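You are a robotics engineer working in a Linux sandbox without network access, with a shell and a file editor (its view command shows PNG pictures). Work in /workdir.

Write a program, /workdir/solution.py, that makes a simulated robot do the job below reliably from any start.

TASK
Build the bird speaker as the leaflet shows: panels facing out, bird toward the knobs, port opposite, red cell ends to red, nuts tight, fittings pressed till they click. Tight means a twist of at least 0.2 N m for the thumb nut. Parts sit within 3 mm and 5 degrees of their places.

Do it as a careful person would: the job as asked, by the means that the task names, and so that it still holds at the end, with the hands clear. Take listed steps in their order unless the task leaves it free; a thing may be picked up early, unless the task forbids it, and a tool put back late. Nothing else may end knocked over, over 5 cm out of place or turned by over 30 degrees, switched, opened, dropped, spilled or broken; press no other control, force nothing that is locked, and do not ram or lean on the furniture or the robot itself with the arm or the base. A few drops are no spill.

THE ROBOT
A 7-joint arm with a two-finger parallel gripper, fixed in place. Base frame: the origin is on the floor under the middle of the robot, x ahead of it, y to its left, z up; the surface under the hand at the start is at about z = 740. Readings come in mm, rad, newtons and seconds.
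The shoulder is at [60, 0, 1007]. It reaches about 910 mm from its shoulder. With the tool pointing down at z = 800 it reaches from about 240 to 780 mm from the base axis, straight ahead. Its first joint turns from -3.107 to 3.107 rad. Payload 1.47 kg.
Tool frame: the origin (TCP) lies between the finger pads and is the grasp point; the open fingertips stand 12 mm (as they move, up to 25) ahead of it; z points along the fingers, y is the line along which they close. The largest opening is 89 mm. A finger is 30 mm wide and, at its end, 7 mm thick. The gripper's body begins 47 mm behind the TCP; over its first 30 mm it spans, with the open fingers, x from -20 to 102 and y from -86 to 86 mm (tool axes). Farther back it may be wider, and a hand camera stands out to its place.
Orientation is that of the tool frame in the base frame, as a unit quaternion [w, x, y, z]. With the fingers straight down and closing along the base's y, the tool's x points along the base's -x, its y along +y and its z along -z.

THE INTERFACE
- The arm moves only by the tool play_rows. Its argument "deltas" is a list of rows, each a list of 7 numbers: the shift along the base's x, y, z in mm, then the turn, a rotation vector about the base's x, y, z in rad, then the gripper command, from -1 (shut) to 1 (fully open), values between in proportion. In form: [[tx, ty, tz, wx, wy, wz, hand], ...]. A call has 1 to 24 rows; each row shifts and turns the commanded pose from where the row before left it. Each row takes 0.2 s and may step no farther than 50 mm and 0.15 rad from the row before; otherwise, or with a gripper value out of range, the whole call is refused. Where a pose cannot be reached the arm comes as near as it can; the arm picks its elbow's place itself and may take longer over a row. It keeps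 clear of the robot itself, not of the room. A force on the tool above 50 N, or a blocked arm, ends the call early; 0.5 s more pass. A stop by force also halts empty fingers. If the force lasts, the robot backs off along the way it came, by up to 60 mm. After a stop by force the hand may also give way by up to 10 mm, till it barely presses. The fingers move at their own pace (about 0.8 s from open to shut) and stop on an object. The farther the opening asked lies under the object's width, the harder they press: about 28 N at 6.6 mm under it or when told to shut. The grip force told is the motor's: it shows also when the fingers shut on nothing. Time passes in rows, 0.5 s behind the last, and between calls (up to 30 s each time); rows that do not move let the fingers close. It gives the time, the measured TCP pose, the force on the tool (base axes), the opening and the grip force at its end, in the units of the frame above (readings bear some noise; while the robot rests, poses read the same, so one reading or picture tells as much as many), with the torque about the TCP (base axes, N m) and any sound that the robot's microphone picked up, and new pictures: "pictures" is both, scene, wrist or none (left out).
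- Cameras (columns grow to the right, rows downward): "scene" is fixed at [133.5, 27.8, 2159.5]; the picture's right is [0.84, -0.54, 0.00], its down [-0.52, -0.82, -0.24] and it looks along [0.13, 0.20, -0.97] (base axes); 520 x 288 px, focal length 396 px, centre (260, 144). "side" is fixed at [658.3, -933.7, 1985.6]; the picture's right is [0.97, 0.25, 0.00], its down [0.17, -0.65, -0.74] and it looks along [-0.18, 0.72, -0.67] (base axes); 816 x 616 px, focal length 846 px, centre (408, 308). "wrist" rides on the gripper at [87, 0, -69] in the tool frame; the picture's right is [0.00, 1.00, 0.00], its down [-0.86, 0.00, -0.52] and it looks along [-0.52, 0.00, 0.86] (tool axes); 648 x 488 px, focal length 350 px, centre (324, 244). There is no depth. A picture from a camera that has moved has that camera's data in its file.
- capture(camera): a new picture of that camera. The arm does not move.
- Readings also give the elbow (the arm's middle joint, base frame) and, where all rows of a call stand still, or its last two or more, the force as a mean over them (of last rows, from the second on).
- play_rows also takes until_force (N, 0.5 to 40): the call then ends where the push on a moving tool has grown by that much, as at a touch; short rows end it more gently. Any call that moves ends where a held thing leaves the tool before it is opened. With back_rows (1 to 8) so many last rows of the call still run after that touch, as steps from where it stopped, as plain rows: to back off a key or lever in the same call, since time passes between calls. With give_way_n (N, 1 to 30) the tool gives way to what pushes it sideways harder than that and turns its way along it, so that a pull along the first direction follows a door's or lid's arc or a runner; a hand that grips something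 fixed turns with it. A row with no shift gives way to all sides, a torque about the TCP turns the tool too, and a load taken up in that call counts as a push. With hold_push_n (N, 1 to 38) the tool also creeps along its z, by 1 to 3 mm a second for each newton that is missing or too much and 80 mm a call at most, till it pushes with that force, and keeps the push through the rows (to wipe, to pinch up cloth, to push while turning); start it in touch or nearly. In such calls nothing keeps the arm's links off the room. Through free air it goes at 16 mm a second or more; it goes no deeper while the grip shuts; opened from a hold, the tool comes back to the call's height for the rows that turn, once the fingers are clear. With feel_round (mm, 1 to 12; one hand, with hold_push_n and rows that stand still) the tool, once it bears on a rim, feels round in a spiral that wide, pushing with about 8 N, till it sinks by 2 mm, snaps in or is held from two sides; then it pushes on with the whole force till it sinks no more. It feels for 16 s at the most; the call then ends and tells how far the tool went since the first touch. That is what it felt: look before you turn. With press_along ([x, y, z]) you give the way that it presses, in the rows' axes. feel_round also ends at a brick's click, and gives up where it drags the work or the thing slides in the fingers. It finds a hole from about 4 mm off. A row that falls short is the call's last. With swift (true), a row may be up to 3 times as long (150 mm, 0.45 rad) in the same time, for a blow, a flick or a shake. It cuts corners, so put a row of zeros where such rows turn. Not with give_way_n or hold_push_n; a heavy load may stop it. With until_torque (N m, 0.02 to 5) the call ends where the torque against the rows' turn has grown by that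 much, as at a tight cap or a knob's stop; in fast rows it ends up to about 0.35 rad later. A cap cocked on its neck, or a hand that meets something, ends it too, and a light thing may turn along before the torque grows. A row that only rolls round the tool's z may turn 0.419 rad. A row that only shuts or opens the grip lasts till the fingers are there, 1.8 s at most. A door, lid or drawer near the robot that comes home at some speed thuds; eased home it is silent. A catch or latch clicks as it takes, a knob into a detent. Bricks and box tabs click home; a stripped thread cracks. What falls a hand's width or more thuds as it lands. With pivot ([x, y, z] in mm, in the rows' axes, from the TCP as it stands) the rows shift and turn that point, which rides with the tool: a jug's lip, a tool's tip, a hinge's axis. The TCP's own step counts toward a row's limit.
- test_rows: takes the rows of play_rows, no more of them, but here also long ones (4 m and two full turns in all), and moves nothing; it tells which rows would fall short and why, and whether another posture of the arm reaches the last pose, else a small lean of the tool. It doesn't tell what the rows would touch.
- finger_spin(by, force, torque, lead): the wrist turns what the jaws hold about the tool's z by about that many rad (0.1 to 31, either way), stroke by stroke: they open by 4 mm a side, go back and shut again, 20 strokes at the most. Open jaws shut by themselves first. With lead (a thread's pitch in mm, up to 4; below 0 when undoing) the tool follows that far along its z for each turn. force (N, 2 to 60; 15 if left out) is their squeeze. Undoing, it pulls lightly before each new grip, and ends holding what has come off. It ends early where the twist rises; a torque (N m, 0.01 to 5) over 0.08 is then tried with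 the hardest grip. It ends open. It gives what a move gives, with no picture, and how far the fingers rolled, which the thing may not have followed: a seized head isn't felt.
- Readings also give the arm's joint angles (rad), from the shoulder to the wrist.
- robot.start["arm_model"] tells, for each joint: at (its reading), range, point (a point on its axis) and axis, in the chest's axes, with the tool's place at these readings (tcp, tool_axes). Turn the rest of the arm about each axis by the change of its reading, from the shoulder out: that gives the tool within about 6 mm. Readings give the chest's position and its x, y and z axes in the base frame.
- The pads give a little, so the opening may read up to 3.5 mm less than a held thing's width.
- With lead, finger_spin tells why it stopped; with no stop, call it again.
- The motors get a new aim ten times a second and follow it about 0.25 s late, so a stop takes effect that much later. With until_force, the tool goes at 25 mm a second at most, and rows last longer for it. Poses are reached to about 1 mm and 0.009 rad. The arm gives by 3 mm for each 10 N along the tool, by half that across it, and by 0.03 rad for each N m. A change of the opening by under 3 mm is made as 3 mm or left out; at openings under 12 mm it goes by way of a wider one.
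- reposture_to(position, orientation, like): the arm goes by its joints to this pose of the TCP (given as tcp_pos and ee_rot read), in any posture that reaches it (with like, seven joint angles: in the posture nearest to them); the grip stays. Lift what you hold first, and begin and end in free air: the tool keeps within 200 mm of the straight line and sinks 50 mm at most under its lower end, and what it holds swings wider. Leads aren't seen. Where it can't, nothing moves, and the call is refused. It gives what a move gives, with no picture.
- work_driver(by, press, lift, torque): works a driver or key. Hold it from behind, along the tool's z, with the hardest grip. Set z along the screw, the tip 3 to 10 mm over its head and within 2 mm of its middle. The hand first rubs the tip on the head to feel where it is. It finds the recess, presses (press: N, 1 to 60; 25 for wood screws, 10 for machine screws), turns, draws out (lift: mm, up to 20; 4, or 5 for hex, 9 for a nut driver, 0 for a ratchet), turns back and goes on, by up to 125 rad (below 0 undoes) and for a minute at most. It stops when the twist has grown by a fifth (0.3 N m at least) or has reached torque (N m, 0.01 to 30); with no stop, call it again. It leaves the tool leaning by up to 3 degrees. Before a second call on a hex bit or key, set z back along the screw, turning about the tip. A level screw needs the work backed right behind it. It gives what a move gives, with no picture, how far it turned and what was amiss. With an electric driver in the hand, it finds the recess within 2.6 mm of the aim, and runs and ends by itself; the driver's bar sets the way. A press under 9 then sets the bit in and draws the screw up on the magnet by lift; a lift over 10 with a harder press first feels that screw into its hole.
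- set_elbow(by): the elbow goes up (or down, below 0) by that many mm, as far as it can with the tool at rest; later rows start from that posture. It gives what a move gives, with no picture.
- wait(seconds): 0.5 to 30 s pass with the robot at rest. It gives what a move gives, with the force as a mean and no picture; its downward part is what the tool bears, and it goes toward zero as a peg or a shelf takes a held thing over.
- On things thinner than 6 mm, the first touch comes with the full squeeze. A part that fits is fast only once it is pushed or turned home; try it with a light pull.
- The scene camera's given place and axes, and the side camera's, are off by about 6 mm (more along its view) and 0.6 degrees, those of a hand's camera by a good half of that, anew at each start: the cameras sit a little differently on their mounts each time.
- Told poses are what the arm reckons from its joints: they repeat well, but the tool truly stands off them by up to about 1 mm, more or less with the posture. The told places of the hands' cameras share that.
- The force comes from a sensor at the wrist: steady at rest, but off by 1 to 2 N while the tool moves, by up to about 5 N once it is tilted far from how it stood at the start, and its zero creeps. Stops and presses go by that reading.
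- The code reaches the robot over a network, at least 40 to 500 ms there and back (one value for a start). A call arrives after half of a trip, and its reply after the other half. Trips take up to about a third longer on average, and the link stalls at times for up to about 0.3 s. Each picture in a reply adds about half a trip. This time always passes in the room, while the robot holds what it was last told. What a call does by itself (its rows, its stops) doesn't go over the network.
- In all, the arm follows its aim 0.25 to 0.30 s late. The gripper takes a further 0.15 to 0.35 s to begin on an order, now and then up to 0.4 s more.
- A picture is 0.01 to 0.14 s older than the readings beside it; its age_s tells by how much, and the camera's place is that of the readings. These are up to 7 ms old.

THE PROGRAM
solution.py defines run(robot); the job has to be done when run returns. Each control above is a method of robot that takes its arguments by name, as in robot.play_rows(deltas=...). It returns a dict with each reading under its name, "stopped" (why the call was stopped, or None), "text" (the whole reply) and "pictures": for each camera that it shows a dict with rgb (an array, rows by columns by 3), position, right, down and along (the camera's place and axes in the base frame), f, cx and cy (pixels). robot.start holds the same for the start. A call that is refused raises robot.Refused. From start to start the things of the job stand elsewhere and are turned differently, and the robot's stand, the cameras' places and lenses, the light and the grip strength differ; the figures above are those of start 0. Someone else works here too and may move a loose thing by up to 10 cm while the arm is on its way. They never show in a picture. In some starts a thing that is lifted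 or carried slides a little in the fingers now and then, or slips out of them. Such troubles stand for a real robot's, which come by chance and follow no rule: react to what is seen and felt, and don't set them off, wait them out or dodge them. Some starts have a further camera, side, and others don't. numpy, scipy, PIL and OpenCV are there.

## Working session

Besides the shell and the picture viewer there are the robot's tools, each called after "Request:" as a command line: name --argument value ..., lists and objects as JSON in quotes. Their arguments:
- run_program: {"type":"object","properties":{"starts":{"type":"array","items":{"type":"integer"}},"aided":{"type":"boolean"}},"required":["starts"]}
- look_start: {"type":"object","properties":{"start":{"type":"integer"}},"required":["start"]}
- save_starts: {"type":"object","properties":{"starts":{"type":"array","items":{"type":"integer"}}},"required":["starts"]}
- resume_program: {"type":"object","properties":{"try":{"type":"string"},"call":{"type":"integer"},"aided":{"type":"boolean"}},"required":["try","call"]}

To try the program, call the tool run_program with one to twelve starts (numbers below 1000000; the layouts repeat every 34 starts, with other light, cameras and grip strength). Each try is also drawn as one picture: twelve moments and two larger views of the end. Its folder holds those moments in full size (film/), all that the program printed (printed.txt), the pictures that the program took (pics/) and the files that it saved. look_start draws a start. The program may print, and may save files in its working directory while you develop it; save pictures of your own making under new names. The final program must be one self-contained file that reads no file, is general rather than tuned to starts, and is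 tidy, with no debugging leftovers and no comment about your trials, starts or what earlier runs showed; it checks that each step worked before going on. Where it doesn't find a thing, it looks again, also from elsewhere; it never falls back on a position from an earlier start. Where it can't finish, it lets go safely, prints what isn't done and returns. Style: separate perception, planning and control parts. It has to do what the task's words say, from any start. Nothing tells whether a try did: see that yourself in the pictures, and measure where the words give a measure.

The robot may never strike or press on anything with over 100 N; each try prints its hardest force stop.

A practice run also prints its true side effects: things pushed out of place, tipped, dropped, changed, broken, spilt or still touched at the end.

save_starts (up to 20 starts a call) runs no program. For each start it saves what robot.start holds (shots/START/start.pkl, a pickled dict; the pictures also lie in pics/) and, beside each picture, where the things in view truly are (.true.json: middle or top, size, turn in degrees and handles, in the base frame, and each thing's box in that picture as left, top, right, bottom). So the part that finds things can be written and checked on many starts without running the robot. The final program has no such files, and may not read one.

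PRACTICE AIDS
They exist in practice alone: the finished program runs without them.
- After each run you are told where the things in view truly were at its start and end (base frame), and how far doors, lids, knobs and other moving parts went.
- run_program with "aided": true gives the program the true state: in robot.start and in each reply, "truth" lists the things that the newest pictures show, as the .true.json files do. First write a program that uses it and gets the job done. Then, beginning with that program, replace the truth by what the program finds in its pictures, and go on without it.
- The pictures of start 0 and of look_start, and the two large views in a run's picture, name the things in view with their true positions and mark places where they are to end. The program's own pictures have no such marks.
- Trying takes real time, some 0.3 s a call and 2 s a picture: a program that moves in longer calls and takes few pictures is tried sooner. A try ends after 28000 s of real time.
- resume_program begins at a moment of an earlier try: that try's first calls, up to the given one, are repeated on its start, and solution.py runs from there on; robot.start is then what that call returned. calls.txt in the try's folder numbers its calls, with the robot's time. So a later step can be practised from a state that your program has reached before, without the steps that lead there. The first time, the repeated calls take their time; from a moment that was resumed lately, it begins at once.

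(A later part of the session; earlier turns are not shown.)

Request:
run_program --starts '[5023,126,131,135]' --aided true

```text
start 5023: the program ran to its end; ended at 2015 s after 527 calls; force stops 0; side effects: none; picture: runs/055_start5023/film.png
truly, at the start (base frame, mm): speaker plinth middle [439.0, 456.0, 809.0], turned -43.0 degrees; corner post middle [23.0, 679.0, 796.0], turned -47.0 degrees; corner post middle [205.0, 708.0, 796.0], turned 165.0 degrees; corner post middle [104.0, 638.0, 796.0], turned -19.0 degrees; corner post middle [146.0, 547.0, 796.0], turned -47.0 degrees; bird panel middle [117.0, 725.0, 793.0], turned -47.0 degrees; port panel middle [203.0, 641.0, 793.0], turned -47.0 degrees; rosette panel middle [182.0, 786.0, 793.0], turned -47.0 degrees; rosette panel middle [264.0, 699.0, 793.0], turned -47.0 degrees; top board middle [606.0, 291.0, 761.0], turned -49.0 degrees; small loudspeaker middle [710.0, 229.0, 764.0], turned -49.0 degrees; brass grille middle [655.0, 179.0, 752.0], turned -49.0 degrees; amplifier card middle [493.0, 249.0, 771.0], turned -49.0 degrees; battery cell middle [559.0, 197.0, 755.0], turned -49.0 degrees; wooden knob middle [608.0, 129.0, 754.0], turned -49.0 degrees; battery cell middle [534.0, 174.0, 755.0], turned -49.0 degrees
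truly, at the end (base frame, mm): speaker plinth middle [427.0, 443.0, 809.0], turned -42.0 degrees; corner post middle [446.0, 381.0, 809.0], turned 48.0 degrees; corner post middle [523.0, 463.0, 809.0], turned 138.0 degrees; corner post middle [364.0, 457.0, 809.0], turned -42.0 degrees; corner post middle [440.0, 539.0, 809.0], turned -132.0 degrees; bird panel middle [116.0, 724.0, 793.0], turned -47.0 degrees; port panel middle [229.0, 491.0, 787.0], turned 22.0 degrees; rosette panel middle [182.0, 786.0, 793.0], turned -47.0 degrees; rosette panel middle [264.0, 699.0, 793.0], turned -47.0 degrees; top board middle [606.0, 291.0, 761.0], turned -49.0 degrees; small loudspeaker middle [710.0, 229.0, 764.0], turned -49.0 degrees; brass grille middle [655.0, 179.0, 752.0], turned -49.0 degrees; amplifier card middle [418.0, 433.0, 791.0], turned -43.0 degrees; battery cell middle [463.0, 482.0, 776.0], turned -43.0 degrees; wooden knob middle [608.0, 129.0, 754.0], turned -49.0 degrees; battery cell middle [443.0, 459.0, 776.0], turned -42.0 degrees
built 7

start 126: the program ran to its end; ended at 3352 s after 1008 calls; force stops 0; side effects: none; picture: runs/055_start126/film.png
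truly, at the start (base frame, mm): speaker plinth middle [480.0, 465.0, 809.0], turned -29.0 degrees; corner post middle [103.0, 681.0, 796.0], turned -48.0 degrees; corner post middle [246.0, 616.0, 796.0], turned -38.0 degrees; corner post middle [183.0, 591.0, 796.0], turned 42.0 degrees; corner post middle [223.0, 546.0, 796.0], turned -48.0 degrees; bird panel middle [198.0, 725.0, 793.0], turned -48.0 degrees; port panel middle [281.0, 638.0, 793.0], turned -48.0 degrees; rosette panel middle [265.0, 784.0, 793.0], turned -48.0 degrees; rosette panel middle [344.0, 694.0, 793.0], turned -48.0 degrees; top board middle [668.0, 292.0, 761.0], turned -42.0 degrees; small loudspeaker middle [778.0, 243.0, 764.0], turned -42.0 degrees; brass grille middle [731.0, 187.0, 752.0], turned -42.0 degrees; amplifier card middle [561.0, 237.0, 771.0], turned -42.0 degrees; battery cell middle [633.0, 193.0, 755.0], turned -42.0 degrees; wooden knob middle [690.0, 132.0, 754.0], turned -42.0 degrees; battery cell middle [610.0, 168.0, 755.0], turned -42.0 degrees
truly, at the end (base frame, mm): speaker plinth middle [456.0, 438.0, 809.0], turned -29.0 degrees; corner post middle [543.0, 481.0, 809.0], turned 150.0 degrees; corner post middle [392.0, 436.0, 809.0], turned -28.0 degrees; corner post middle [445.0, 535.0, 809.0], turned -118.0 degrees; corner post middle [490.0, 383.0, 809.0], turned 61.0 degrees; bird panel middle [439.0, 407.0, 811.0], turned -29.0 degrees; port panel middle [495.0, 510.0, 811.0], turned 151.0 degrees; rosette panel middle [416.0, 487.0, 811.0], turned -118.0 degrees; rosette panel middle [519.0, 431.0, 811.0], turned 61.0 degrees; top board middle [467.0, 459.0, 864.0], turned -29.0 degrees; small loudspeaker middle [467.0, 459.0, 859.0],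 turned -10.0 degrees; brass grille middle [467.0, 459.0, 876.0], turned 20.0 degrees; amplifier card middle [449.0, 426.0, 790.0], turned -29.0 degrees; battery cell middle [482.0, 485.0, 776.0], turned -29.0 degrees; wooden knob middle [384.0, 390.0, 775.0], turned -95.0 degrees; battery cell middle [467.0, 458.0, 776.0], turned -28.0 degrees
built 20

start 131: the program ran to its end; ended at 4128 s after 1081 calls; force stops 0; side effects: none; picture: runs/055_start131/film.png
truly, at the start (base frame, mm): speaker plinth middle [314.0, 489.0, 809.0], turned -176.0 degrees; corner post middle [-5.0, 695.0, 796.0], turned -45.0 degrees; corner post middle [100.0, 655.0, 796.0], turned 143.0 degrees; corner post middle [50.0, 724.0, 796.0], turned -76.0 degrees; corner post middle [122.0, 568.0, 796.0], turned -45.0 degrees; bird panel middle [87.0, 745.0, 793.0], turned -45.0 degrees; port panel middle [175.0, 663.0, 793.0], turned -45.0 degrees; rosette panel middle [150.0, 808.0, 793.0], turned -45.0 degrees; rosette panel middle [235.0, 723.0, 793.0], turned -45.0 degrees; top board middle [559.0, 359.0, 761.0], turned -41.0 degrees; small loudspeaker middle [669.0, 311.0, 764.0], turned -41.0 degrees; brass grille middle [622.0, 254.0, 752.0], turned -41.0 degrees; amplifier card middle [452.0, 303.0, 771.0], turned -41.0 degrees; battery cell middle [524.0, 260.0, 755.0], turned -42.0 degrees; wooden knob middle [581.0, 199.0, 754.0], turned -41.0 degrees; battery cell middle [501.0, 234.0, 755.0], turned -42.0 degrees
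truly, at the end (base frame, mm): speaker plinth middle [314.0, 489.0, 809.0], turned -176.0 degrees; corner post middle [256.0, 518.0, 809.0], turned -85.0 degrees; corner post middle [367.0, 526.0, 809.0], turned -176.0 degrees; corner post middle [264.0, 406.0, 809.0], turned 4.0 degrees; corner post middle [375.0, 414.0, 809.0], turned 94.0 degrees; bird panel middle [311.0, 525.0, 811.0], turned -176.0 degrees; port panel middle [320.0, 408.0, 811.0], turned 4.0 degrees; rosette panel middle [374.0, 470.0, 811.0], turned 94.0 degrees; rosette panel middle [258.0, 462.0, 811.0], turned -86.0 degrees; top board middle [316.0, 466.0, 864.0], turned 4.0 degrees; small loudspeaker middle [316.0, 466.0, 859.0], turned -7.0 degrees; brass grille middle [316.0, 466.0, 876.0], turned 53.0 degrees; amplifier card middle [313.0, 503.0, 790.0], turned -176.0 degrees; battery cell middle [318.0, 436.0, 776.0], turned -176.0 degrees; wooden knob middle [348.0, 568.0, 775.0], turned 114.0 degrees; battery cell middle [316.0, 467.0, 776.0], turned -176.0 degrees
built 19

start 135: the program ran to its end; ended at 1545 s after 442 calls; force stops 0; side effects: none; picture: runs/055_start135/film.png
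truly, at the start (base frame, mm): speaker plinth middle [338.0, 423.0, 809.0], turned 98.0 degrees; corner post middle [-5.0, 624.0, 796.0], turned -45.0 degrees; corner post middle [50.0, 651.0, 796.0], turned 105.0 degrees; corner post middle [103.0, 574.0, 796.0], turned 100.0 degrees; corner post middle [122.0, 497.0, 796.0], turned -45.0 degrees; bird panel middle [87.0, 674.0, 793.0], turned -45.0 degrees; port panel middle [175.0, 593.0, 793.0], turned -45.0 degrees; rosette panel middle [150.0, 737.0, 793.0], turned -45.0 degrees; rosette panel middle [235.0, 652.0, 793.0], turned -45.0 degrees; top board middle [550.0, 253.0, 761.0], turned -38.0 degrees; small loudspeaker middle [664.0, 212.0, 764.0], turned -38.0 degrees; brass grille middle [620.0, 153.0, 752.0], turned -38.0 degrees; amplifier card middle [447.0, 191.0, 771.0], turned -38.0 degrees; battery cell middle [522.0, 152.0, 755.0], turned -38.0 degrees; wooden knob middle [584.0, 95.0, 754.0], turned -38.0 degrees; battery cell middle [502.0, 125.0, 755.0], turned -38.0 degrees
truly, at the end (base frame, mm): speaker plinth middle [338.0, 423.0, 809.0], turned 98.0 degrees; corner post middle [363.0, 484.0, 809.0], turned -172.0 degrees; corner post middle [346.0, 297.0, 753.0], turned 135.0 degrees; corner post middle [378.0, 373.0, 809.0], turned 98.0 degrees; corner post middle [252.0, 468.0, 809.0], turned -82.0 degrees; bird panel middle [86.0, 673.0, 793.0], turned -45.0 degrees; port panel middle [175.0, 593.0, 793.0], turned -45.0 degrees; rosette panel middle [150.0, 737.0, 793.0], turned -45.0 degrees; rosette panel middle [235.0, 652.0, 793.0], turned -45.0 degrees; top board middle [550.0, 253.0, 761.0], turned -38.0 degrees; small loudspeaker middle [664.0, 212.0, 764.0], turned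 -38.0 degrees; brass grille middle [620.0, 153.0, 752.0], turned -38.0 degrees; amplifier card middle [352.0, 425.0, 791.0], turned 97.0 degrees; battery cell middle [285.0, 416.0, 776.0], turned 98.0 degrees; wooden knob middle [584.0, 95.0, 754.0], turned -38.0 degrees; battery cell middle [316.0, 420.0, 776.0], turned 98.0 degrees
built 6
```

```bash
cd /workdir; for s in 5023 126 131 135; do echo "== $s"; grep -E "SETBACK|PUT|drag|waits|Error" runs/055_start$s/log.txt | sed 's/  */ /g' | cut -c1-130 | awk '{k=$2 $3 $4 $5 $6 $7; if(c[k]++<2) print}' | head -24; done
```

```text
== 5023
75 PUT cell
207 PUT post
207 waits post
230 waits post
251 drag (np.float64(2.4379444648671722e-05), array([14., 0., 0.]), array([269.58, 516.33, 752.72]))
257 drag touch [0.7 -0.2 -0.3 | -4 4 -1] [-0.6 -1. 5.6]
258 drag end [6.0 12.8 -0.2 | -3 7 -1] [-0.5 -0.3 4.5]
258 SETBACK the post could not be taken where it lay [270.11 515.97 752.61]
334 SETBACK the arm was stopped: stopped in row 4: the held thing left the tool; the commanded pose is now the measured one None
347 SETBACK the arm was stopped: it fell short None
349 SETBACK the arm was stopped: it fell short None
519 SETBACK a panel is not where it was seen [729.76 698.66 746.12]
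526 drag None
526 SETBACK the panel could not be taken where it lay [747.85 710.7 748.97]
== 126
72 PUT cell
72 drag (np.float64(1.5112208539154866), array([ 7. , 12.12, 0. ]), array([554.43, 320.41, 749.26]))
80 drag touch [0.2 0.5 0.5 | -1 1 -2] [-1.3 -0.6 6.1]
81 drag end [10.0 -6.4 0.7 | -2 -3 0] [-2.1 -2.8 7.1]
81 SETBACK the cell could not be taken where it lay [554.85 320.59 749.26]
254 PUT post
254 waits post
295 waits post
319 drag (np.float64(0.0012291236667868492), array([14., 0., 0.]), array([294.73, 464.76, 752.74]))
325 drag touch [0.3 -0.2 -0.8 | -5 6 -2] [ 0.1 -0.4 5.6]
326 drag end [5.5 10.8 -0.9 | -1 3 -7] [-2.8 0. 6.4]
326 SETBACK the post could not be taken where it lay [294.89 463.83 752.04]
580 SETBACK the thumb nut has left the fingers None
671 PUT thumb nut
677 SETBACK the fingers missed the thumb nut [210.91 635.6 757.83]
799 SETBACK the arm was stopped: stopped in row 5: the held thing left the tool; the commanded pose is now the measured one None
919 PUT knob
933 SETBACK the fingers missed the knob [209.11 633.58 757.03]
== 131
64 PUT cell
84 SETBACK the cell is not where it was seen [481.59 497.45 748.18]
210 PUT post
210 waits post
239 waits post
267 drag (np.float64(0.8786780376034113), array([-7. , 12.12, 0. ]), array([ 93.54, 655.65, 757.78]))
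273 drag touch [0.6 0.6 -2.3 | 1 1 4] [ 0. -1.9 4.7]
274 drag end [1.6 13.4 -2.3 | 2 -1 -2] [ 1. -1.8 5.1]
274 SETBACK the post could not be taken where it lay [ 94.6 655.34 756.08]
584 PUT thumb nut
584 NOT PUT thumb nut
606 PUT thumb nut
859 PUT knob
867 SETBACK the knob has left the fingers None
887 SETBACK the arm was stopped: it fell short None
908 SETBACK the knob is not to be seen None
929 SETBACK the arm was stopped: it fell short None
950 SETBACK the knob is not to be seen None
1001 SETBACK no view of the place can be had None
1013 SETBACK no view of the place can be had None
1029 SETBACK the arm was stopped: stopped in row 8: the held thing left the tool; the commanded pose is now the measured one None
1048 SETBACK no grip takes the knob to its place [314.04 729.02 739.92]
1052 SETBACK no grip takes the knob to its place [313.69 728.81 740.02]
== 135
28 SETBACK the arm was stopped: stopped in row 10: the held thing left the tool; the commanded pose is now the measured one None
93 PUT cell
231 PUT post
231 waits post
253 waits post
277 drag (np.float64(0.046163375251719714), array([14., 0., 0.]), array([333.17, 299.31, 752.89]))
282 drag touch [-0.2 0.0 -0.8 | 1 -1 -0] [-1.1 -0.6 5.6]
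283 drag end [12.1 5.2 -0.9 | 1 -1 1] [-0.7 -0.3 5. ]
283 SETBACK the post could not be taken where it lay [332.57 298.98 751.84]
297 SETBACK the post is not where it was seen [381.7 333.92 752.14]
305 SETBACK the post is not where it was seen [381.73 333.86 753.08]
```

```bash
cd /workdir && ls && ls dev src && wc -l dev/final_v10.py solution.py && diff -rq src dev/src_v10; ls runs | tail -20
```

```text
dev
pics
runs
shots
solution.py
src
start0
v
dev:
build.py
cardstat.py
cells.py
core.py
e1.py
e2.py
e3.py
e4.py
e5.py
ed.py
final.py
final_v10.py
head.txt
lg.sh
m_parts.py
m_plinth.py
m_plinth2.py
mc.py
mk4.sh
mo.py
mont.py
mounts.pkl
mounts2.pkl
mv.py
om.py
ov.py
pa.py
pf.py
plan_all.py
pv.py
raw.py
rect.py
rp.sh
s5023.pkl
sl.py
src_v1
src_v10
src_v2
src_v3
src_v4
src_v5
src_v6
src_v7
src_v8
src_v9
t1.py
t10.py
t2.py
t23.py
t24.py
t25.py
t3.py
t4.py
t5.py
t5023.py
t6.py
t7.py
t8.py
t9.py
top.py
tr.sh
tt.py
verify.py
wrap.py
x1.py
x10.py
x11.py
x2.py
x3.py
x4.py
x5.py
x6.py
x7.py
x8.py
x9.py
xlib.py

src:
a_geometry.py
b_parts.py
c_fit.py
d_search.py
e_scene.py
f_plan.py
g_arm.py
h_look.py
i_job.py
  2674 dev/final_v10.py
  2899 solution.py
  5573 total
Files src/b_parts.py and dev/src_v10/b_parts.py differ
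Files src/e_scene.py and dev/src_v10/e_scene.py differ
Files src/f_plan.py and dev/src_v10/f_plan.py differ
Files src/i_job.py and dev/src_v10/i_job.py differ
052_start29
052_start30
052_start31
053_start1002
053_start10049
053_start2005
053_start3011
053_start32
053_start33
053_start4017
053_start5023
053_start6029
053_start7031
053_start8037
053_start9041
054_start23
055_start126
055_start131
055_start135
055_start5023
```

```bash
cd /workdir && cp solution.py dev/debug_055.py && cp dev/final_v10.py solution.py && python3 -m py_compile solution.py && md5sum solution.py dev/final_v10.py && ls runs/053_start32 && (md5sum runs/053_start32/*.py runs/052_start20/*.py 2>/dev/null; true) && echo '--- file access / truth / debugging leftovers:' && grep -nE "open\(|pickle|imwrite|imread|\.save\(|np\.load|truth|DEBUG|TODO|start [0-9]+" solution.py; echo '--- imports:'; grep -nE "^(import|from) " solution.py; sed -n 1,25p solution.py
```

```text
a52062855bce4a8a02f10aba27daab73  solution.py
a52062855bce4a8a02f10aba27daab73  dev/final_v10.py
calls.txt
film
film.png
pics
printed.txt
solution.py
a52062855bce4a8a02f10aba27daab73  runs/053_start32/solution.py
a52062855bce4a8a02f10aba27daab73  runs/052_start20/solution.py
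--- file access / truth / debugging leftovers:
--- imports:
15:import functools
16:import itertools
17:import re
18:from dataclasses import dataclass, field, replace
20:import cv2
21:import numpy as np
22:from scipy.spatial import ConvexHull, cKDTree
23:from scipy.spatial.transform import Rotation
"""Builds the bird speaker with a 7-joint arm, a two-finger gripper and the hand's camera.

The steps are the leaflet's: cells, amplifier card, posts, panels, top board, thumb
nuts, loudspeaker, grille and knobs. The file has four parts:

  the kit      shapes, colours and grips of the parts, and their places on the plinth
  perception   finds the things by colour and fits their shapes to the edges in the pictures
  planning     chooses grips, viewpoints and ways that the arm reaches without touching anything
  control      takes each part, measures it in the hand, feels it into its seat and checks it there

A step that fails raises a Setback. The hand is then taken clear, the place is looked
at anew, a fallen part is taken up again, and the step is repeated.
"""

import functools
import itertools
import re
from dataclasses import dataclass, field, replace

import cv2
import numpy as np
from scipy.spatial import ConvexHull, cKDTree
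from scipy.spatial.transform import Rotation

# =============================================================================
```

Request:
run_program --starts '[11057]' --aided false

```text
start 11057: the program ran to its end; ended at 2116 s after 671 calls; force stops 0; side effects: none; picture: runs/056_start11057/film.png
truly, at the start (base frame, mm): speaker plinth middle [457.0, 489.0, 809.0], turned 60.0 degrees; corner post middle [111.0, 696.0, 796.0], turned -46.0 degrees; corner post middle [225.0, 628.0, 796.0], turned -128.0 degrees; corner post middle [198.0, 671.0, 796.0], turned 172.0 degrees; corner post middle [237.0, 567.0, 796.0], turned -46.0 degrees; bird panel middle [204.0, 744.0, 793.0], turned -46.0 degrees; port panel middle [291.0, 662.0, 793.0], turned -46.0 degrees; rosette panel middle [268.0, 807.0, 793.0], turned -46.0 degrees; rosette panel middle [352.0, 721.0, 793.0], turned -46.0 degrees; top board middle [679.0, 330.0, 761.0], turned -38.0 degrees; small loudspeaker middle [792.0, 288.0, 764.0], turned -38.0 degrees; brass grille middle [748.0, 229.0, 752.0], turned -38.0 degrees; amplifier card middle [576.0, 268.0, 771.0], turned -38.0 degrees; battery cell middle [650.0, 229.0, 755.0], turned -38.0 degrees; wooden knob middle [711.0, 172.0, 754.0], turned -38.0 degrees; battery cell middle [629.0, 202.0, 755.0], turned -38.0 degrees
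truly, at the end (base frame, mm): speaker plinth middle [441.0, 469.0, 809.0], turned 60.0 degrees; corner post middle [400.0, 558.0, 809.0], turned -120.0 degrees; corner post middle [441.0, 404.0, 809.0], turned 59.0 degrees; corner post middle [344.0, 461.0, 809.0], turned -30.0 degrees; corner post middle [497.0, 502.0, 809.0], turned 150.0 degrees; bird panel middle [472.0, 452.0, 811.0], turned 60.0 degrees; port panel middle [370.0, 510.0, 811.0], turned -120.0 degrees; rosette panel middle [391.0, 431.0, 811.0], turned -30.0 degrees; rosette panel middle [449.0, 533.0, 811.0], turned 150.0 degrees; top board middle [420.0, 482.0, 864.0], turned -30.0 degrees; small loudspeaker middle [420.0, 482.0, 859.0], turned 6.0 degrees; brass grille middle [420.0, 482.0, 876.0], turned 53.0 degrees; amplifier card middle [453.0, 462.0, 790.0], turned 60.0 degrees; battery cell middle [394.0, 496.0, 776.0], turned 60.0 degrees; wooden knob middle [527.0, 465.0, 775.0], turned 144.0 degrees; battery cell middle [421.0, 480.0, 776.0], turned 60.0 degrees
The bird speaker is built.
```

View /workdir/runs/056_start11057/film.png

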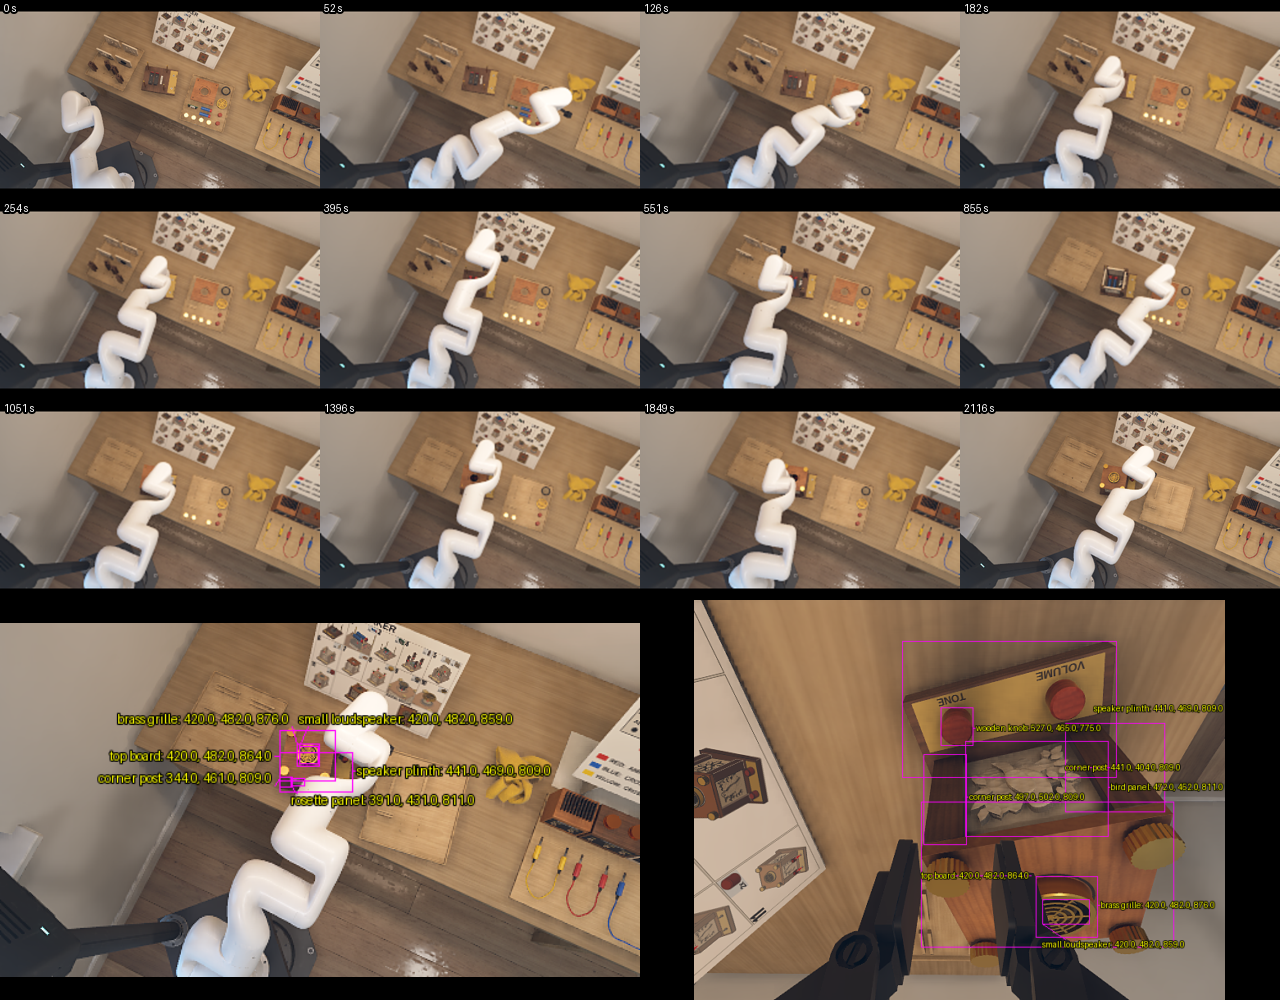

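```bash
cd /workdir && cat dev/verify.py && echo ------- && cat dev/cells.py && echo ------- && cat dev/raw.py && echo ------ && cat dev/lg.sh && ls runs/056_start11057 runs/056_start11057/film && cat runs/056_start11057/printed.txt && head -5 runs/056_start11057/calls.txt
```

```text
# end poses as told after run 052: plinth, posts, bird, port, rosettes, board, speaker, grille, card, cells, knob
import numpy as np
T={
20:"190 446 -12|261 512 167,152 536 -102,129 425 -12,238 402 78|183 411 -12|207 526 168|138 480 -102,252 457 78|195 469 -12|195 469|195 469|187 433 -12|201 498 -12,195 468 -12|214 363",
21:"270 435 71|214 514 -109,177 409 -19,282 372 71,319 477 160|304 423 71|194 462 -109|229 388 -19,267 498 161|248 443 -19|248 443|248 443|283 431 70|219 453 71,249 442 70|355 447",
22:"349 446 135|332 350 45,253 429 -45,333 509 -135,412 429 135|374 471 135|292 388 -45|374 387 45,291 471 -135|333 428 -45|333 428|333 428|359 455 135|311 408 135,333 430 135|432 471",
23:"328 438 148|393 436 147,333 341 58,238 400 -32,297 496 -122|346 469 148|284 369 -32|364 387 58,265 449 -122|315 419 -32|315 419|315 419|335 449 148|299 393 148,316 419 148|334 524",
24:"455 439 -28|542 482 151,391 436 -28,490 384 62,444 535 -118|439 407 -28|494 511 152|415 487 -118,518 432 62|466 460 -28|467 460|466 460|449 426 -29|481 486 -28,466 458 -28|454 352",
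25:"427 443 -43|522 464 136,439 540 -133,364 457 -42,447 382 47|403 417 -42|482 504 138|400 501 -132,486 422 48|443 461 -43|443 461|443 461|418 434 -43|463 483 -43,442 460 -43|405 360",
26:"463 411 -148|494 468 -148,458 314 32,553 373 121,399 409 -58|445 441 -148|506 342 32|526 422 122,426 360 -58|476 391 -58|476 391|476 391|457 422 -148|492 365 -148,475 391 -148|389 454",
27:"321 504 -150|312 408 30,256 505 -60,410 463 120,354 560 -150|303 535 -150|362 434 30|384 513 120,282 455 -60|333 484 -60|333 484|333 484|314 516 -150|348 458 -150,332 485 -150|318 590",
28:"286 467 31|350 467 121,197 507 -59,294 564 -150,254 411 30|304 437 30|245 537 -150|224 458 -59,325 516 120|274 488 -60|273 488|274 488|293 455 30|258 513 30,274 486 31|359 421",
29:"314 489 -176|264 406 4,368 525 -176,376 414 94,256 518 -86|312 525 -176|320 408 4|374 469 94,258 461 -86|316 465 4|316 466|316 465|314 503 -176|318 436 -176,316 466 -176|349 568",
30:"348 447 -66|342 382 25,296 484 -66,444 429 115,398 531 -156|316 432 -66|423 481 114|346 510 -156,394 403 24|370 457 -66|370 457|370 457|336 441 -66|397 469 -65,369 456 -65|295 379",
31:"372 399 -39|466 426 141,395 339 51,378 497 -129,308 410 -39|350 372 -39|423 463 141|341 454 -129,432 381 51|387 418 -39|387 418|387 418|363 389 -39|405 441 -39,386 417 -39|292 365"}
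SEATS=[[(-56,-56,0),(56,-56,90),(56,56,180),(-56,56,-90)],[(0,-58.8,0)],[(0,58.8,180)],[(58.8,0,90),(-58.8,0,-90)],[(0,0,a) for a in (0,90,180,-90)],[(0,0)],[(0,0)],[(0,-36.5,0)],[(0,30,0),(0,-1,0)],[(-40,-100),(40,-100)]]
for k,s in T.items():
    G=[[np.array(p.split(),float) for p in g.split(',')] for g in s.split('|')]; P=G[0][0]; a=np.radians(P[2]); R=np.array([[np.cos(a),np.sin(a)],[-np.sin(a),np.cos(a)]])
    d=t=0
    for g,seats in zip(G[1:],SEATS):
        for p in g:
            q=R@(p[:2]-P[:2])-(0,23.5)
            e=min((round(np.hypot(*(q-s[:2])),2),abs((p[2]-P[2]-s[2]+180)%360-180) if len(s)>2 else 0) for s in seats); d=max(d,e[0]); t=max(t,e[1])
    print(k,'worst',d,'mm',t,'deg')
-------
import numpy as np, json, glob, cv2, re
src=open('dev/verify.py').read().split('SEATS=')[0]; ns={}; exec(src,ns); T=ns['T']
tiles=[]
for s,line in T.items():
    G=[[np.array(p.split(),float) for p in g.split(',')] for g in line.split('|')]
    P=G[0][0]; a=np.radians(P[2]); c=G[5][0][:2]
    ex=np.array([np.cos(a),np.sin(a),0]); ey=np.array([-np.sin(a),np.cos(a),0])
    u,v=np.meshgrid(np.linspace(-70,70,320),np.linspace(70,-70,320))
    W=np.array([c[0],c[1],775.])+u[...,None]*ex+v[...,None]*ey
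    best=[]
    for f in sorted(glob.glob(f'runs/052_start{s}/pics/*_wrist.json')):
        j=json.load(open(f)); d=W-np.array(j['position'])
        z=d@np.array(j['along']); 
        if z.min()<30: continue
        x=j['cx']+j['f']*(d@np.array(j['right']))/z; y=j['cy']+j['f']*(d@np.array(j['down']))/z
        inner=(abs(u)<45)&(v>-15)&(v<45)
        if ((x<0)|(x>647)|(y<0)|(y>487))[inner].any(): continue
        im=cv2.imread(f[:-4]+'png'); r=cv2.remap(im,x.astype('f4'),y.astype('f4'),cv2.INTER_CUBIC)
        q=r.astype(float); blue=(q[...,0]>q[...,2]*1.35)&(q[...,0]>50)
        m1=blue[(abs(u)<22)&(abs(v-30)<6)].mean(); m2=blue[(abs(u)<22)&(abs(v+1)<6)].mean()
        dc=np.array([c[0],c[1],775.])-np.array(j['position']); steep=-dc[2]/np.linalg.norm(dc)
        best.append((min(m1,m2)*steep**2/np.linalg.norm(dc)**.5,f,r))
    _,f,r=max(best,key=lambda b:b[0]); cv2.putText(r,f'{s} {f[-14:-11]}',(4,16),0,.55,(0,255,255),2); tiles.append(r)
cv2.imwrite('v/cells.png',np.vstack([np.hstack(tiles[i:i+4]) for i in (0,4,8)]))
-------
# raw.py RUN scale cols n n n : raw wrist pictures of a run without logs
import sys,glob,cv2,numpy as np
d=sorted(glob.glob(f'/workdir/runs/{sys.argv[1]}*'))[0]; s=float(sys.argv[2]); c=int(sys.argv[3]); ims=[]
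F={int(f.split('/')[-1].split('_')[0]):f for f in glob.glob(d+'/pics/*_wrist.png')}
for a in sys.argv[4:]:
    n=min(k for k in F if k>=int(a)); im=cv2.resize(cv2.imread(F[n]),None,fx=s,fy=s,interpolation=cv2.INTER_AREA if s<1 else cv2.INTER_CUBIC)
    cv2.putText(im,str(n),(3,16),0,.6,(0,255,255),2); ims.append(im)
while len(ims)%c: ims.append(ims[0]*0)
cv2.imwrite('/workdir/v/m.png',np.vstack([np.hstack(ims[i:i+c]) for i in range(0,len(ims),c)]))
------
#!/bin/bash
# lg.sh RUN FROM TO : compact log
awk -v a=${2:-0} -v b=${3:-99999} '$1>=a && $1<=b' /workdir/runs/$1*/log.txt | grep -v "^[0-9]* found" | sed -e "s/stopped in row [0-9]*: the force on the tool changed by as much as was asked.*/TOUCH/; s/ None \[\]//; s/'mean force: [^']*',* *//; s/  */ /g; s/clicks /c/; s/, / /g" | cut -c1-${W:-210}
runs/056_start11057:
calls.txt
film
film.png
pics
printed.txt
solution.py

runs/056_start11057/film:
00_0s.png
01_52s.png
02_126s.png
03_182s.png
04_254s.png
05_395s.png
06_551s.png
07_855s.png
08_1051s.png
09_1396s.png
10_1849s.png
11_2116s.png
The bird speaker is built.
1 5.5 s play_rows
2 6.7 s play_rows
3 7.9 s reposture_to
4 9.8 s play_rows
5 15.8 s play_rows
```

```bash
cd /workdir && cat > dev/verify2.py <<'EOF'
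import re
src=open('dev/verify.py').read()
head,tail=src.split('SEATS=')
exec('import numpy as np')
T={11057:"441 469 60|400 558 -120,441 404 59,344 461 -30,497 502 150|472 452 60|370 510 -120|391 431 -30,449 533 150|420 482 -30|420 482|420 482|453 462 60|394 496 60,421 480 60|527 465"}
exec('SEATS='+tail)
EOF
python3 dev/verify2.py
cat > dev/ends.py <<'EOF'
import sys,cv2,numpy as np,glob
tiles=[]
for r in sys.argv[1:]:
    im=cv2.imread(f'runs/{r}/film.png'); t=cv2.resize(im[600:1000,694:1226],(400,300),interpolation=cv2.INTER_AREA)
    cv2.putText(t,r,(4,18),0,.6,(255,255,0),2); tiles.append(t)
while len(tiles)%4: tiles.append(tiles[0]*0)
cv2.imwrite('v/ends.png',np.vstack([np.hstack(tiles[i:i+4]) for i in range(0,len(tiles),4)]))
EOF
python3 dev/ends.py $(cd runs; ls -d 053_* 056_* | grep -v 5023); for r in runs/053_*; do echo "== $r: $(tr '\n' '|' < $r/printed.txt | cut -c1-400)"; done
```

```text
11057 worst 1.69 mm 1.0 deg
== runs/053_start1002: The bird speaker is built.|
== runs/053_start10049: Setback: the thumb nut is not fast.|The bird speaker is built.|
== runs/053_start2005: Setback: the grille has left the fingers.|The bird speaker is built.|
== runs/053_start3011: The bird speaker is built.|
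== runs/053_start32: The bird speaker is built.|
== runs/053_start33: The bird speaker is built.|
== runs/053_start4017: Setback: the arm was stopped: stopped in row 7: the held thing left the tool; the commanded pose is now the measured one.|The bird speaker is built.|
== runs/053_start5023: Setback: the post has left the fingers.|Setback: the thumb nut is not where it was seen.|Setback: the arm was stopped: stopped in row 9: the held thing left the tool; the commanded pose is now the measured one.|Setback: the fallen thumb nut cannot be taken up.|Setback: the thumb nut is not where it was seen.|Setback: the fingers missed the thumb nut.|Setback: the fallen thumb nut cannot be taken u
== runs/053_start6029: The bird speaker is built.|
== runs/053_start7031: The bird speaker is built.|
== runs/053_start8037: The bird speaker is built.|
== runs/053_start9041: Setback: the thumb nut is not where it was seen.|The bird speaker is built.|
```

View /workdir/v/ends.png

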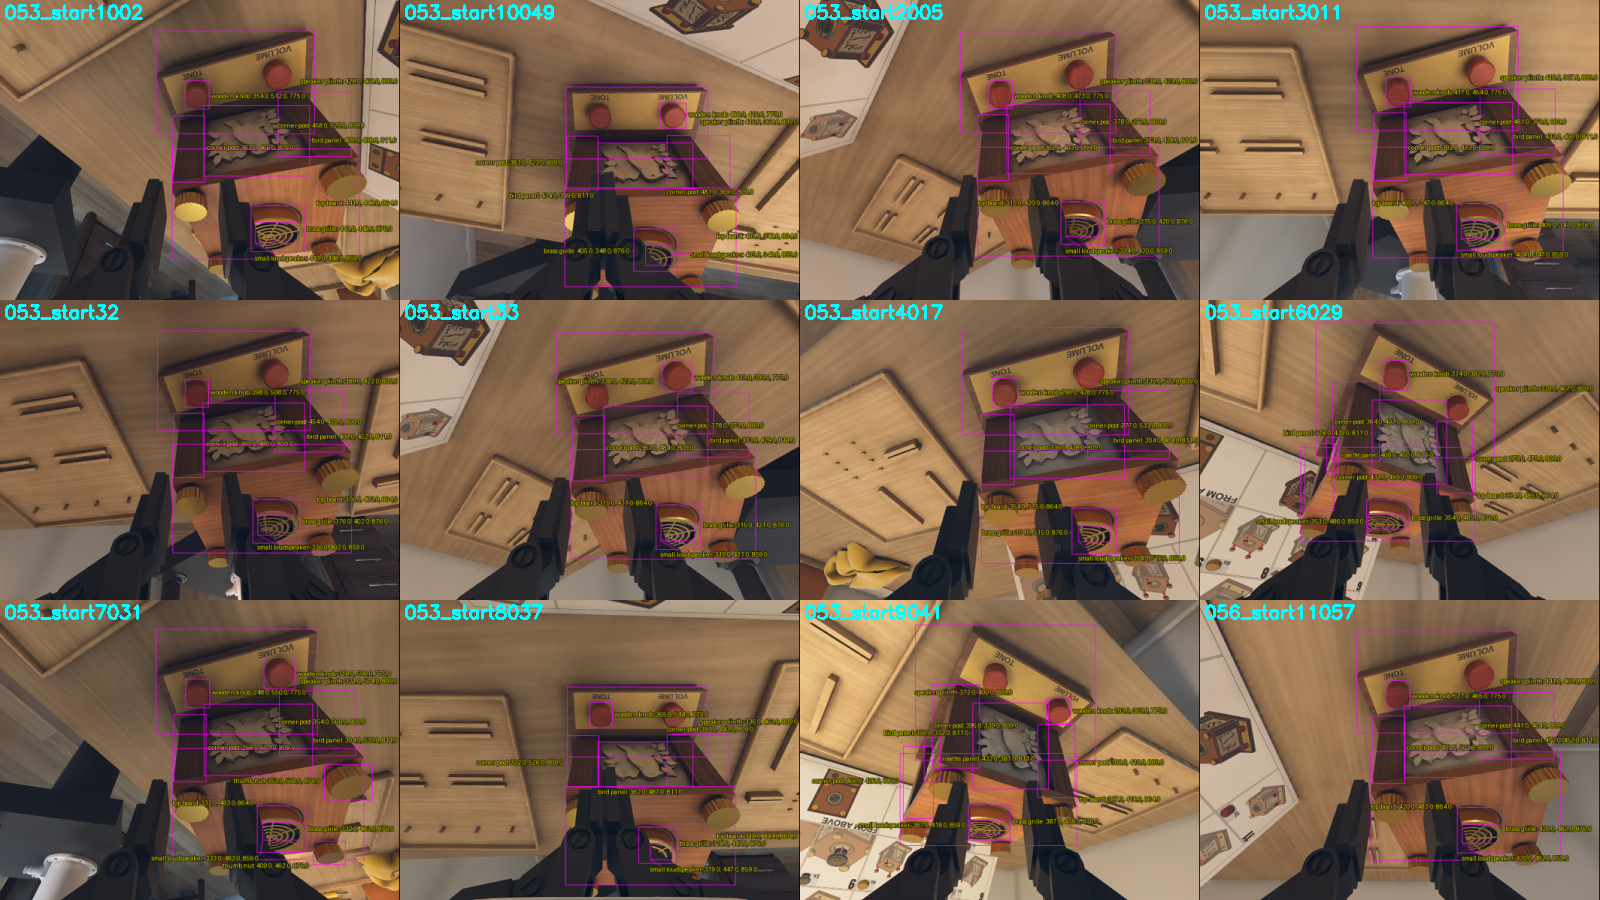

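```bash
cd /workdir && cat dev/x11.py && echo ---- && diff -u dev/src_v10/b_parts.py src/b_parts.py; diff -u dev/src_v10/e_scene.py src/e_scene.py; diff -u dev/src_v10/f_plan.py src/f_plan.py
```

```text
# practice only: puts parts in awkward places
_take, _done, _block, _righting, _drag, _r = Builder.take, set(), set(), plan_righting, Builder.drag_clear, []
def plan_righting(scene, part, spoilt):
    return None if part.kind in _block else _righting(scene, part, spoilt)
def _drag_once(self, part):
    _block.discard(part.kind); _drag(self, part)
Builder.drag_clear = _drag_once
def _put(self, kind, goals, pick=lambda g: True, fallen=False):
    scene = self.scene
    for part in [p for p in scene.all_of(kind) if p.fallen == fallen]:
        part.frame = levelled(kind, part.frame)
        for frame in ([part.frame] if fallen or kind.symmetry else twins(kind, part.frame)[:12:3]):
            part.frame = frame
            grips = [g for g in grips_on(scene, part) if pick(g)]
            if plan_transfer(kind, part.frame, goals, scene.obstacles(without=part), scene.bench, grips):
                self.lay_down(self.fetch(part, goals, grips)); note("PUT", kind.name); return True
    note("NOT PUT", kind.name)
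def _open(scene, kind, turn):
    P = [flat(*p[:2], scene.floor_at(p), y) @ kind.lying(turn, 1.0 if kind is POST else 6.0) for p in open_places(scene) for y in spaced(8)]
    return [f for f in P if gap_between(kind.shape, f, scene.obstacles()) > 4]
def _awkward(self, step):
    scene, built = self.scene, 20 - len(self.scene.to_do)
    if not _r: _r.append(np.random.default_rng(int(abs(scene.plinth.frame[0, 3] * 100))))
    rng = _r[0]
    if built not in _done and not self.hold:
        _done.add(built); self.keep_limber(); tray = scene.trays[FITTINGS_TRAY].frame
        if built == 1:
            goals = ([scene.plinth.frame @ flat(a * 88, y, 10, b * np.pi / 2) for a, b in SIGNS for y in (-40, 0)] if rng.random() < 0.5 else
                     [tray @ flat(-141, y, 10, b * np.pi / 2) for b in (-1, 1) for y in (-80, -40, 0)])
            if _put(self, CELL, goals, lambda g: g.width > 60) and rng.random() < 0.5: _block.add(CELL)
        if built == 4 and _put(self, POST, _open(scene, POST, pose(turn=np.pi / 2 * Y))): _block.add(POST)
        if built in (14, 19):
            kind = step.kind
            if _put(self, kind, _open(scene, kind, pose(turn=np.pi / 2 * Y))):
                spots = [(-36.5, -61.4), (-92, 55), (-62, 40), (-108, 55), (28, 60)]
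                for k in rng.permutation(len(spots)):
                    goals = [tray @ flat(*spots[k], 6, y) @ kind.lying(pose(turn=np.pi * Y), 2.0) for y in spaced(12)]
                    if gap_between(kind.shape, goals[0], scene.obstacles()) > 0.5 and _put(self, kind, goals, fallen=True): break
    return _take(self, step)
Builder.take = _awkward
_print = print
def print(*a, **k):
    if not (a and str(a[0]).startswith(("Setback", "Not done", "The bird"))): _print(*a, **k)
----
--- dev/src_v10/b_parts.py	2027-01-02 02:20:15.962238407 +0000
+++ src/b_parts.py	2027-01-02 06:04:57.516546543 +0000
@@ -358,7 +358,10 @@
     grips = [grip for x in both_ways(3) for bite in (6, 3.5)
              for grip in pinch((x, 0, 0), bite, 18, 5, spaced(2), cost=0.5 * (6 - bite))]
     inside = [("blue", patch((-29, 16), (-4, 4), (-4, 4))), ("red", patch((23, 28), (-4, 4), (-4, 4), 10))]
-    fall = Fall((0, 0, 0), inside, tilts_about(Y, -np.pi / 2, np.pi / 2), [], about(Y, 0), all_round((0, 0, 0), 18, spaced(2), (9, 6, 3)))
+    anyhow = all_round((0, 0, 0), 18, spaced(2), (9, 6, 3)) + all_round((0, 0, 0), 64.3, np.pi / 2 + spaced(2), (6, 3))
+    anyhow += [replace(grip, cost=grip.cost + 2) for x in (-22, 22) for grip in all_round((x, 0, 0), 18, spaced(2), (6, 3), both_ways(8))]
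+    anyhow += [replace(grip, room=6, cost=grip.cost + 1.5) for grip in anyhow]
+    fall = Fall((0, 0, 0), inside, tilts_about(Y, -np.pi / 2, np.pi / 2), [], about(Y, 0), anyhow)
     return Kind("cell", shape, paint, 1, grips, thumb(9, spaced(4), shifts=both_ways(6)), stands=15.0, leans=(0.0, 0.04), fall=fall)
 
 
--- dev/src_v10/e_scene.py	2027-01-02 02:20:15.962154007 +0000
+++ src/e_scene.py	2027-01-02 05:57:59.259224854 +0000
@@ -306,5 +306,6 @@
     moved = likeliest(Y, np.linspace(-0.3, 0.3, 21), np.arange(-10, 10.1, 0.5), 0.0, np.arange(-10, 14.1, 0.5))
     spread = [0.5, 0.6, 1.0, 0.03 if grip.makeshift else 0.004, 0.012, 0.004]
     stays, moves = (fit_shape([view], kind.shape, start, spread, others, 2.0, inverse(start) @ pads) for start in (guess, moved))
-    fit = moves if moves.support > max(stays.support + 0.03, 0.35) else stays
+    doubt = 0.03 + angle_between(stays.frame, moves.frame) ** 2
+    fit = moves if moves.support > max(stays.support + doubt, 0.35) else stays
     return Fit(inverse(view.tool) @ fit.frame, fit.support)
--- dev/src_v10/f_plan.py	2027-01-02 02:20:15.962221877 +0000
+++ src/f_plan.py	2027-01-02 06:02:44.490092092 +0000
@@ -222,13 +222,24 @@
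     return flat(*place[:2], 0) @ kind.lying(pose(turn=turn_of(frame)), scene.floor_at(place) + 6)
 
 
+def grips_on(scene, part):
+    """The grips on a fallen part that keep the fingertips off the floor."""
+    floor = min(scene.floor_at(part.middle), carry(part.frame, part.shape.skin)[:, 2].min()) - BRUSH
+    grips = RELIEF_GRIPS.get(part.face, []) if part.kind is PANEL else part.kind.fall.grips
+    return [grip for grip in grips if carry(part.frame @ grip.tool, finger_shape(round(grip.width)).skin)[:, 2].min() > floor]
+
+
 def plan_righting(scene, part, spoilt):
-    """The best set of berths to which a fallen part can be taken, and the grips for it; or None."""
-    kind, others = part.kind, scene.obstacles(without=part)
-    grips = shunning(RELIEF_GRIPS.get(part.face, []) if kind is PANEL else kind.fall.grips, spoilt)
+    """The pose by which a fallen part is best taken, the best set of berths for it, and the grips; or None.
+
+    A round part that stands on its head can be taken from any side."""
+    kind, others, grips = part.kind, scene.obstacles(without=part), shunning(grips_on(scene, part), spoilt)
+    on_its_head = not kind.symmetry and tilt_of(part.frame) > np.pi - UPRIGHT
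+    frames = twins(kind, part.frame)[:12:2] if on_its_head else [part.frame]
     for goals in berths(scene, kind):
-        if plan_transfer(kind, part.frame, goals, others, scene.bench, grips):
-            return goals, grips
+        plans = [plan_transfer(kind, frame, goals, others, scene.bench, grips) for frame in frames]
+        if any(plans):
+            return frames[np.argmin([plan.cost if plan else np.inf for plan in plans])], goals, grips
     return None
 
 
@@ -270,6 +281,36 @@
     return best
 
 
+def hemmed_cells(scene, step):
+    """The cells, if the step needs one and the narrow grip that its holder allows gets at none."""
+    cells = scene.all_of(CELL) if step.kind is CELL else []
+    return [] if plan_pick(scene, cells, [scene.plinth.frame @ step.seat], CELL.grips) else cells
+
+
+def can_wait(scene, part, step):
+    """Tells whether a step can go ahead while a part stays where it has fallen."""
+    spares = [other for other in scene.all_of(step.kind) if not other.fallen and other.face in (step.face, "")]
+    return part.fallen and scene.floor_at(part.middle) < scene.bench + DECK and (part.kind is not step.kind or bool(spares))
+
+
+def plan_drag(scene, part):
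+    """How the shut fingertips draw a lost part the shortest way to where a grip gets at it; or None."""
+    kind, others = part.kind, around(part.frame, scene.obstacles(), 520)
+    crown = inverse(part.frame) @ flat(*part.middle[:2], part.top)
+    thumbs = [replace(grip, tool=crown @ grip.tool) for grip in thumb(0, spaced(16), both_ways(0.25), both_ways(8))]
+    room = min(gap_between(kind.shape, part.frame, others), 1.0) - 0.5
+    for length, heading in itertools.product((14, 26, 38), spaced(12)):
+        way = [shifted(part.frame, step * flat(0, 0, 0, heading)[:3, 0]) for step in np.arange(2, length + 1, 4)]
+        drawn = replace(part, frame=way[-1])
+        if scene.floor_at(drawn.middle) != scene.floor_at(part.middle) or any(gap_between(kind.shape, at, others) < room for at in way):
+            continue
+        plan = plan_transfer(kind, part.frame, way[-1:], others, scene.bench, thumbs)
+        if plan and (plan_transfer(kind, drawn.frame, way[-1:], others, scene.bench, grips_on(scene, drawn))
+                     or plan_prise(scene, drawn, range(4), [])):
+            return plan
+    return None
+
+
 def plan_plinth_place(scene):
     """A place close by at which the arm reaches all the nuts and panels with ease; None if the plinth stands so."""
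     tools = [step.seat @ flat(0, 0, step.mouth) @ step.kind.grips[0].tool for step in scene.to_do if step.kind in (NUT, PANEL)]
```

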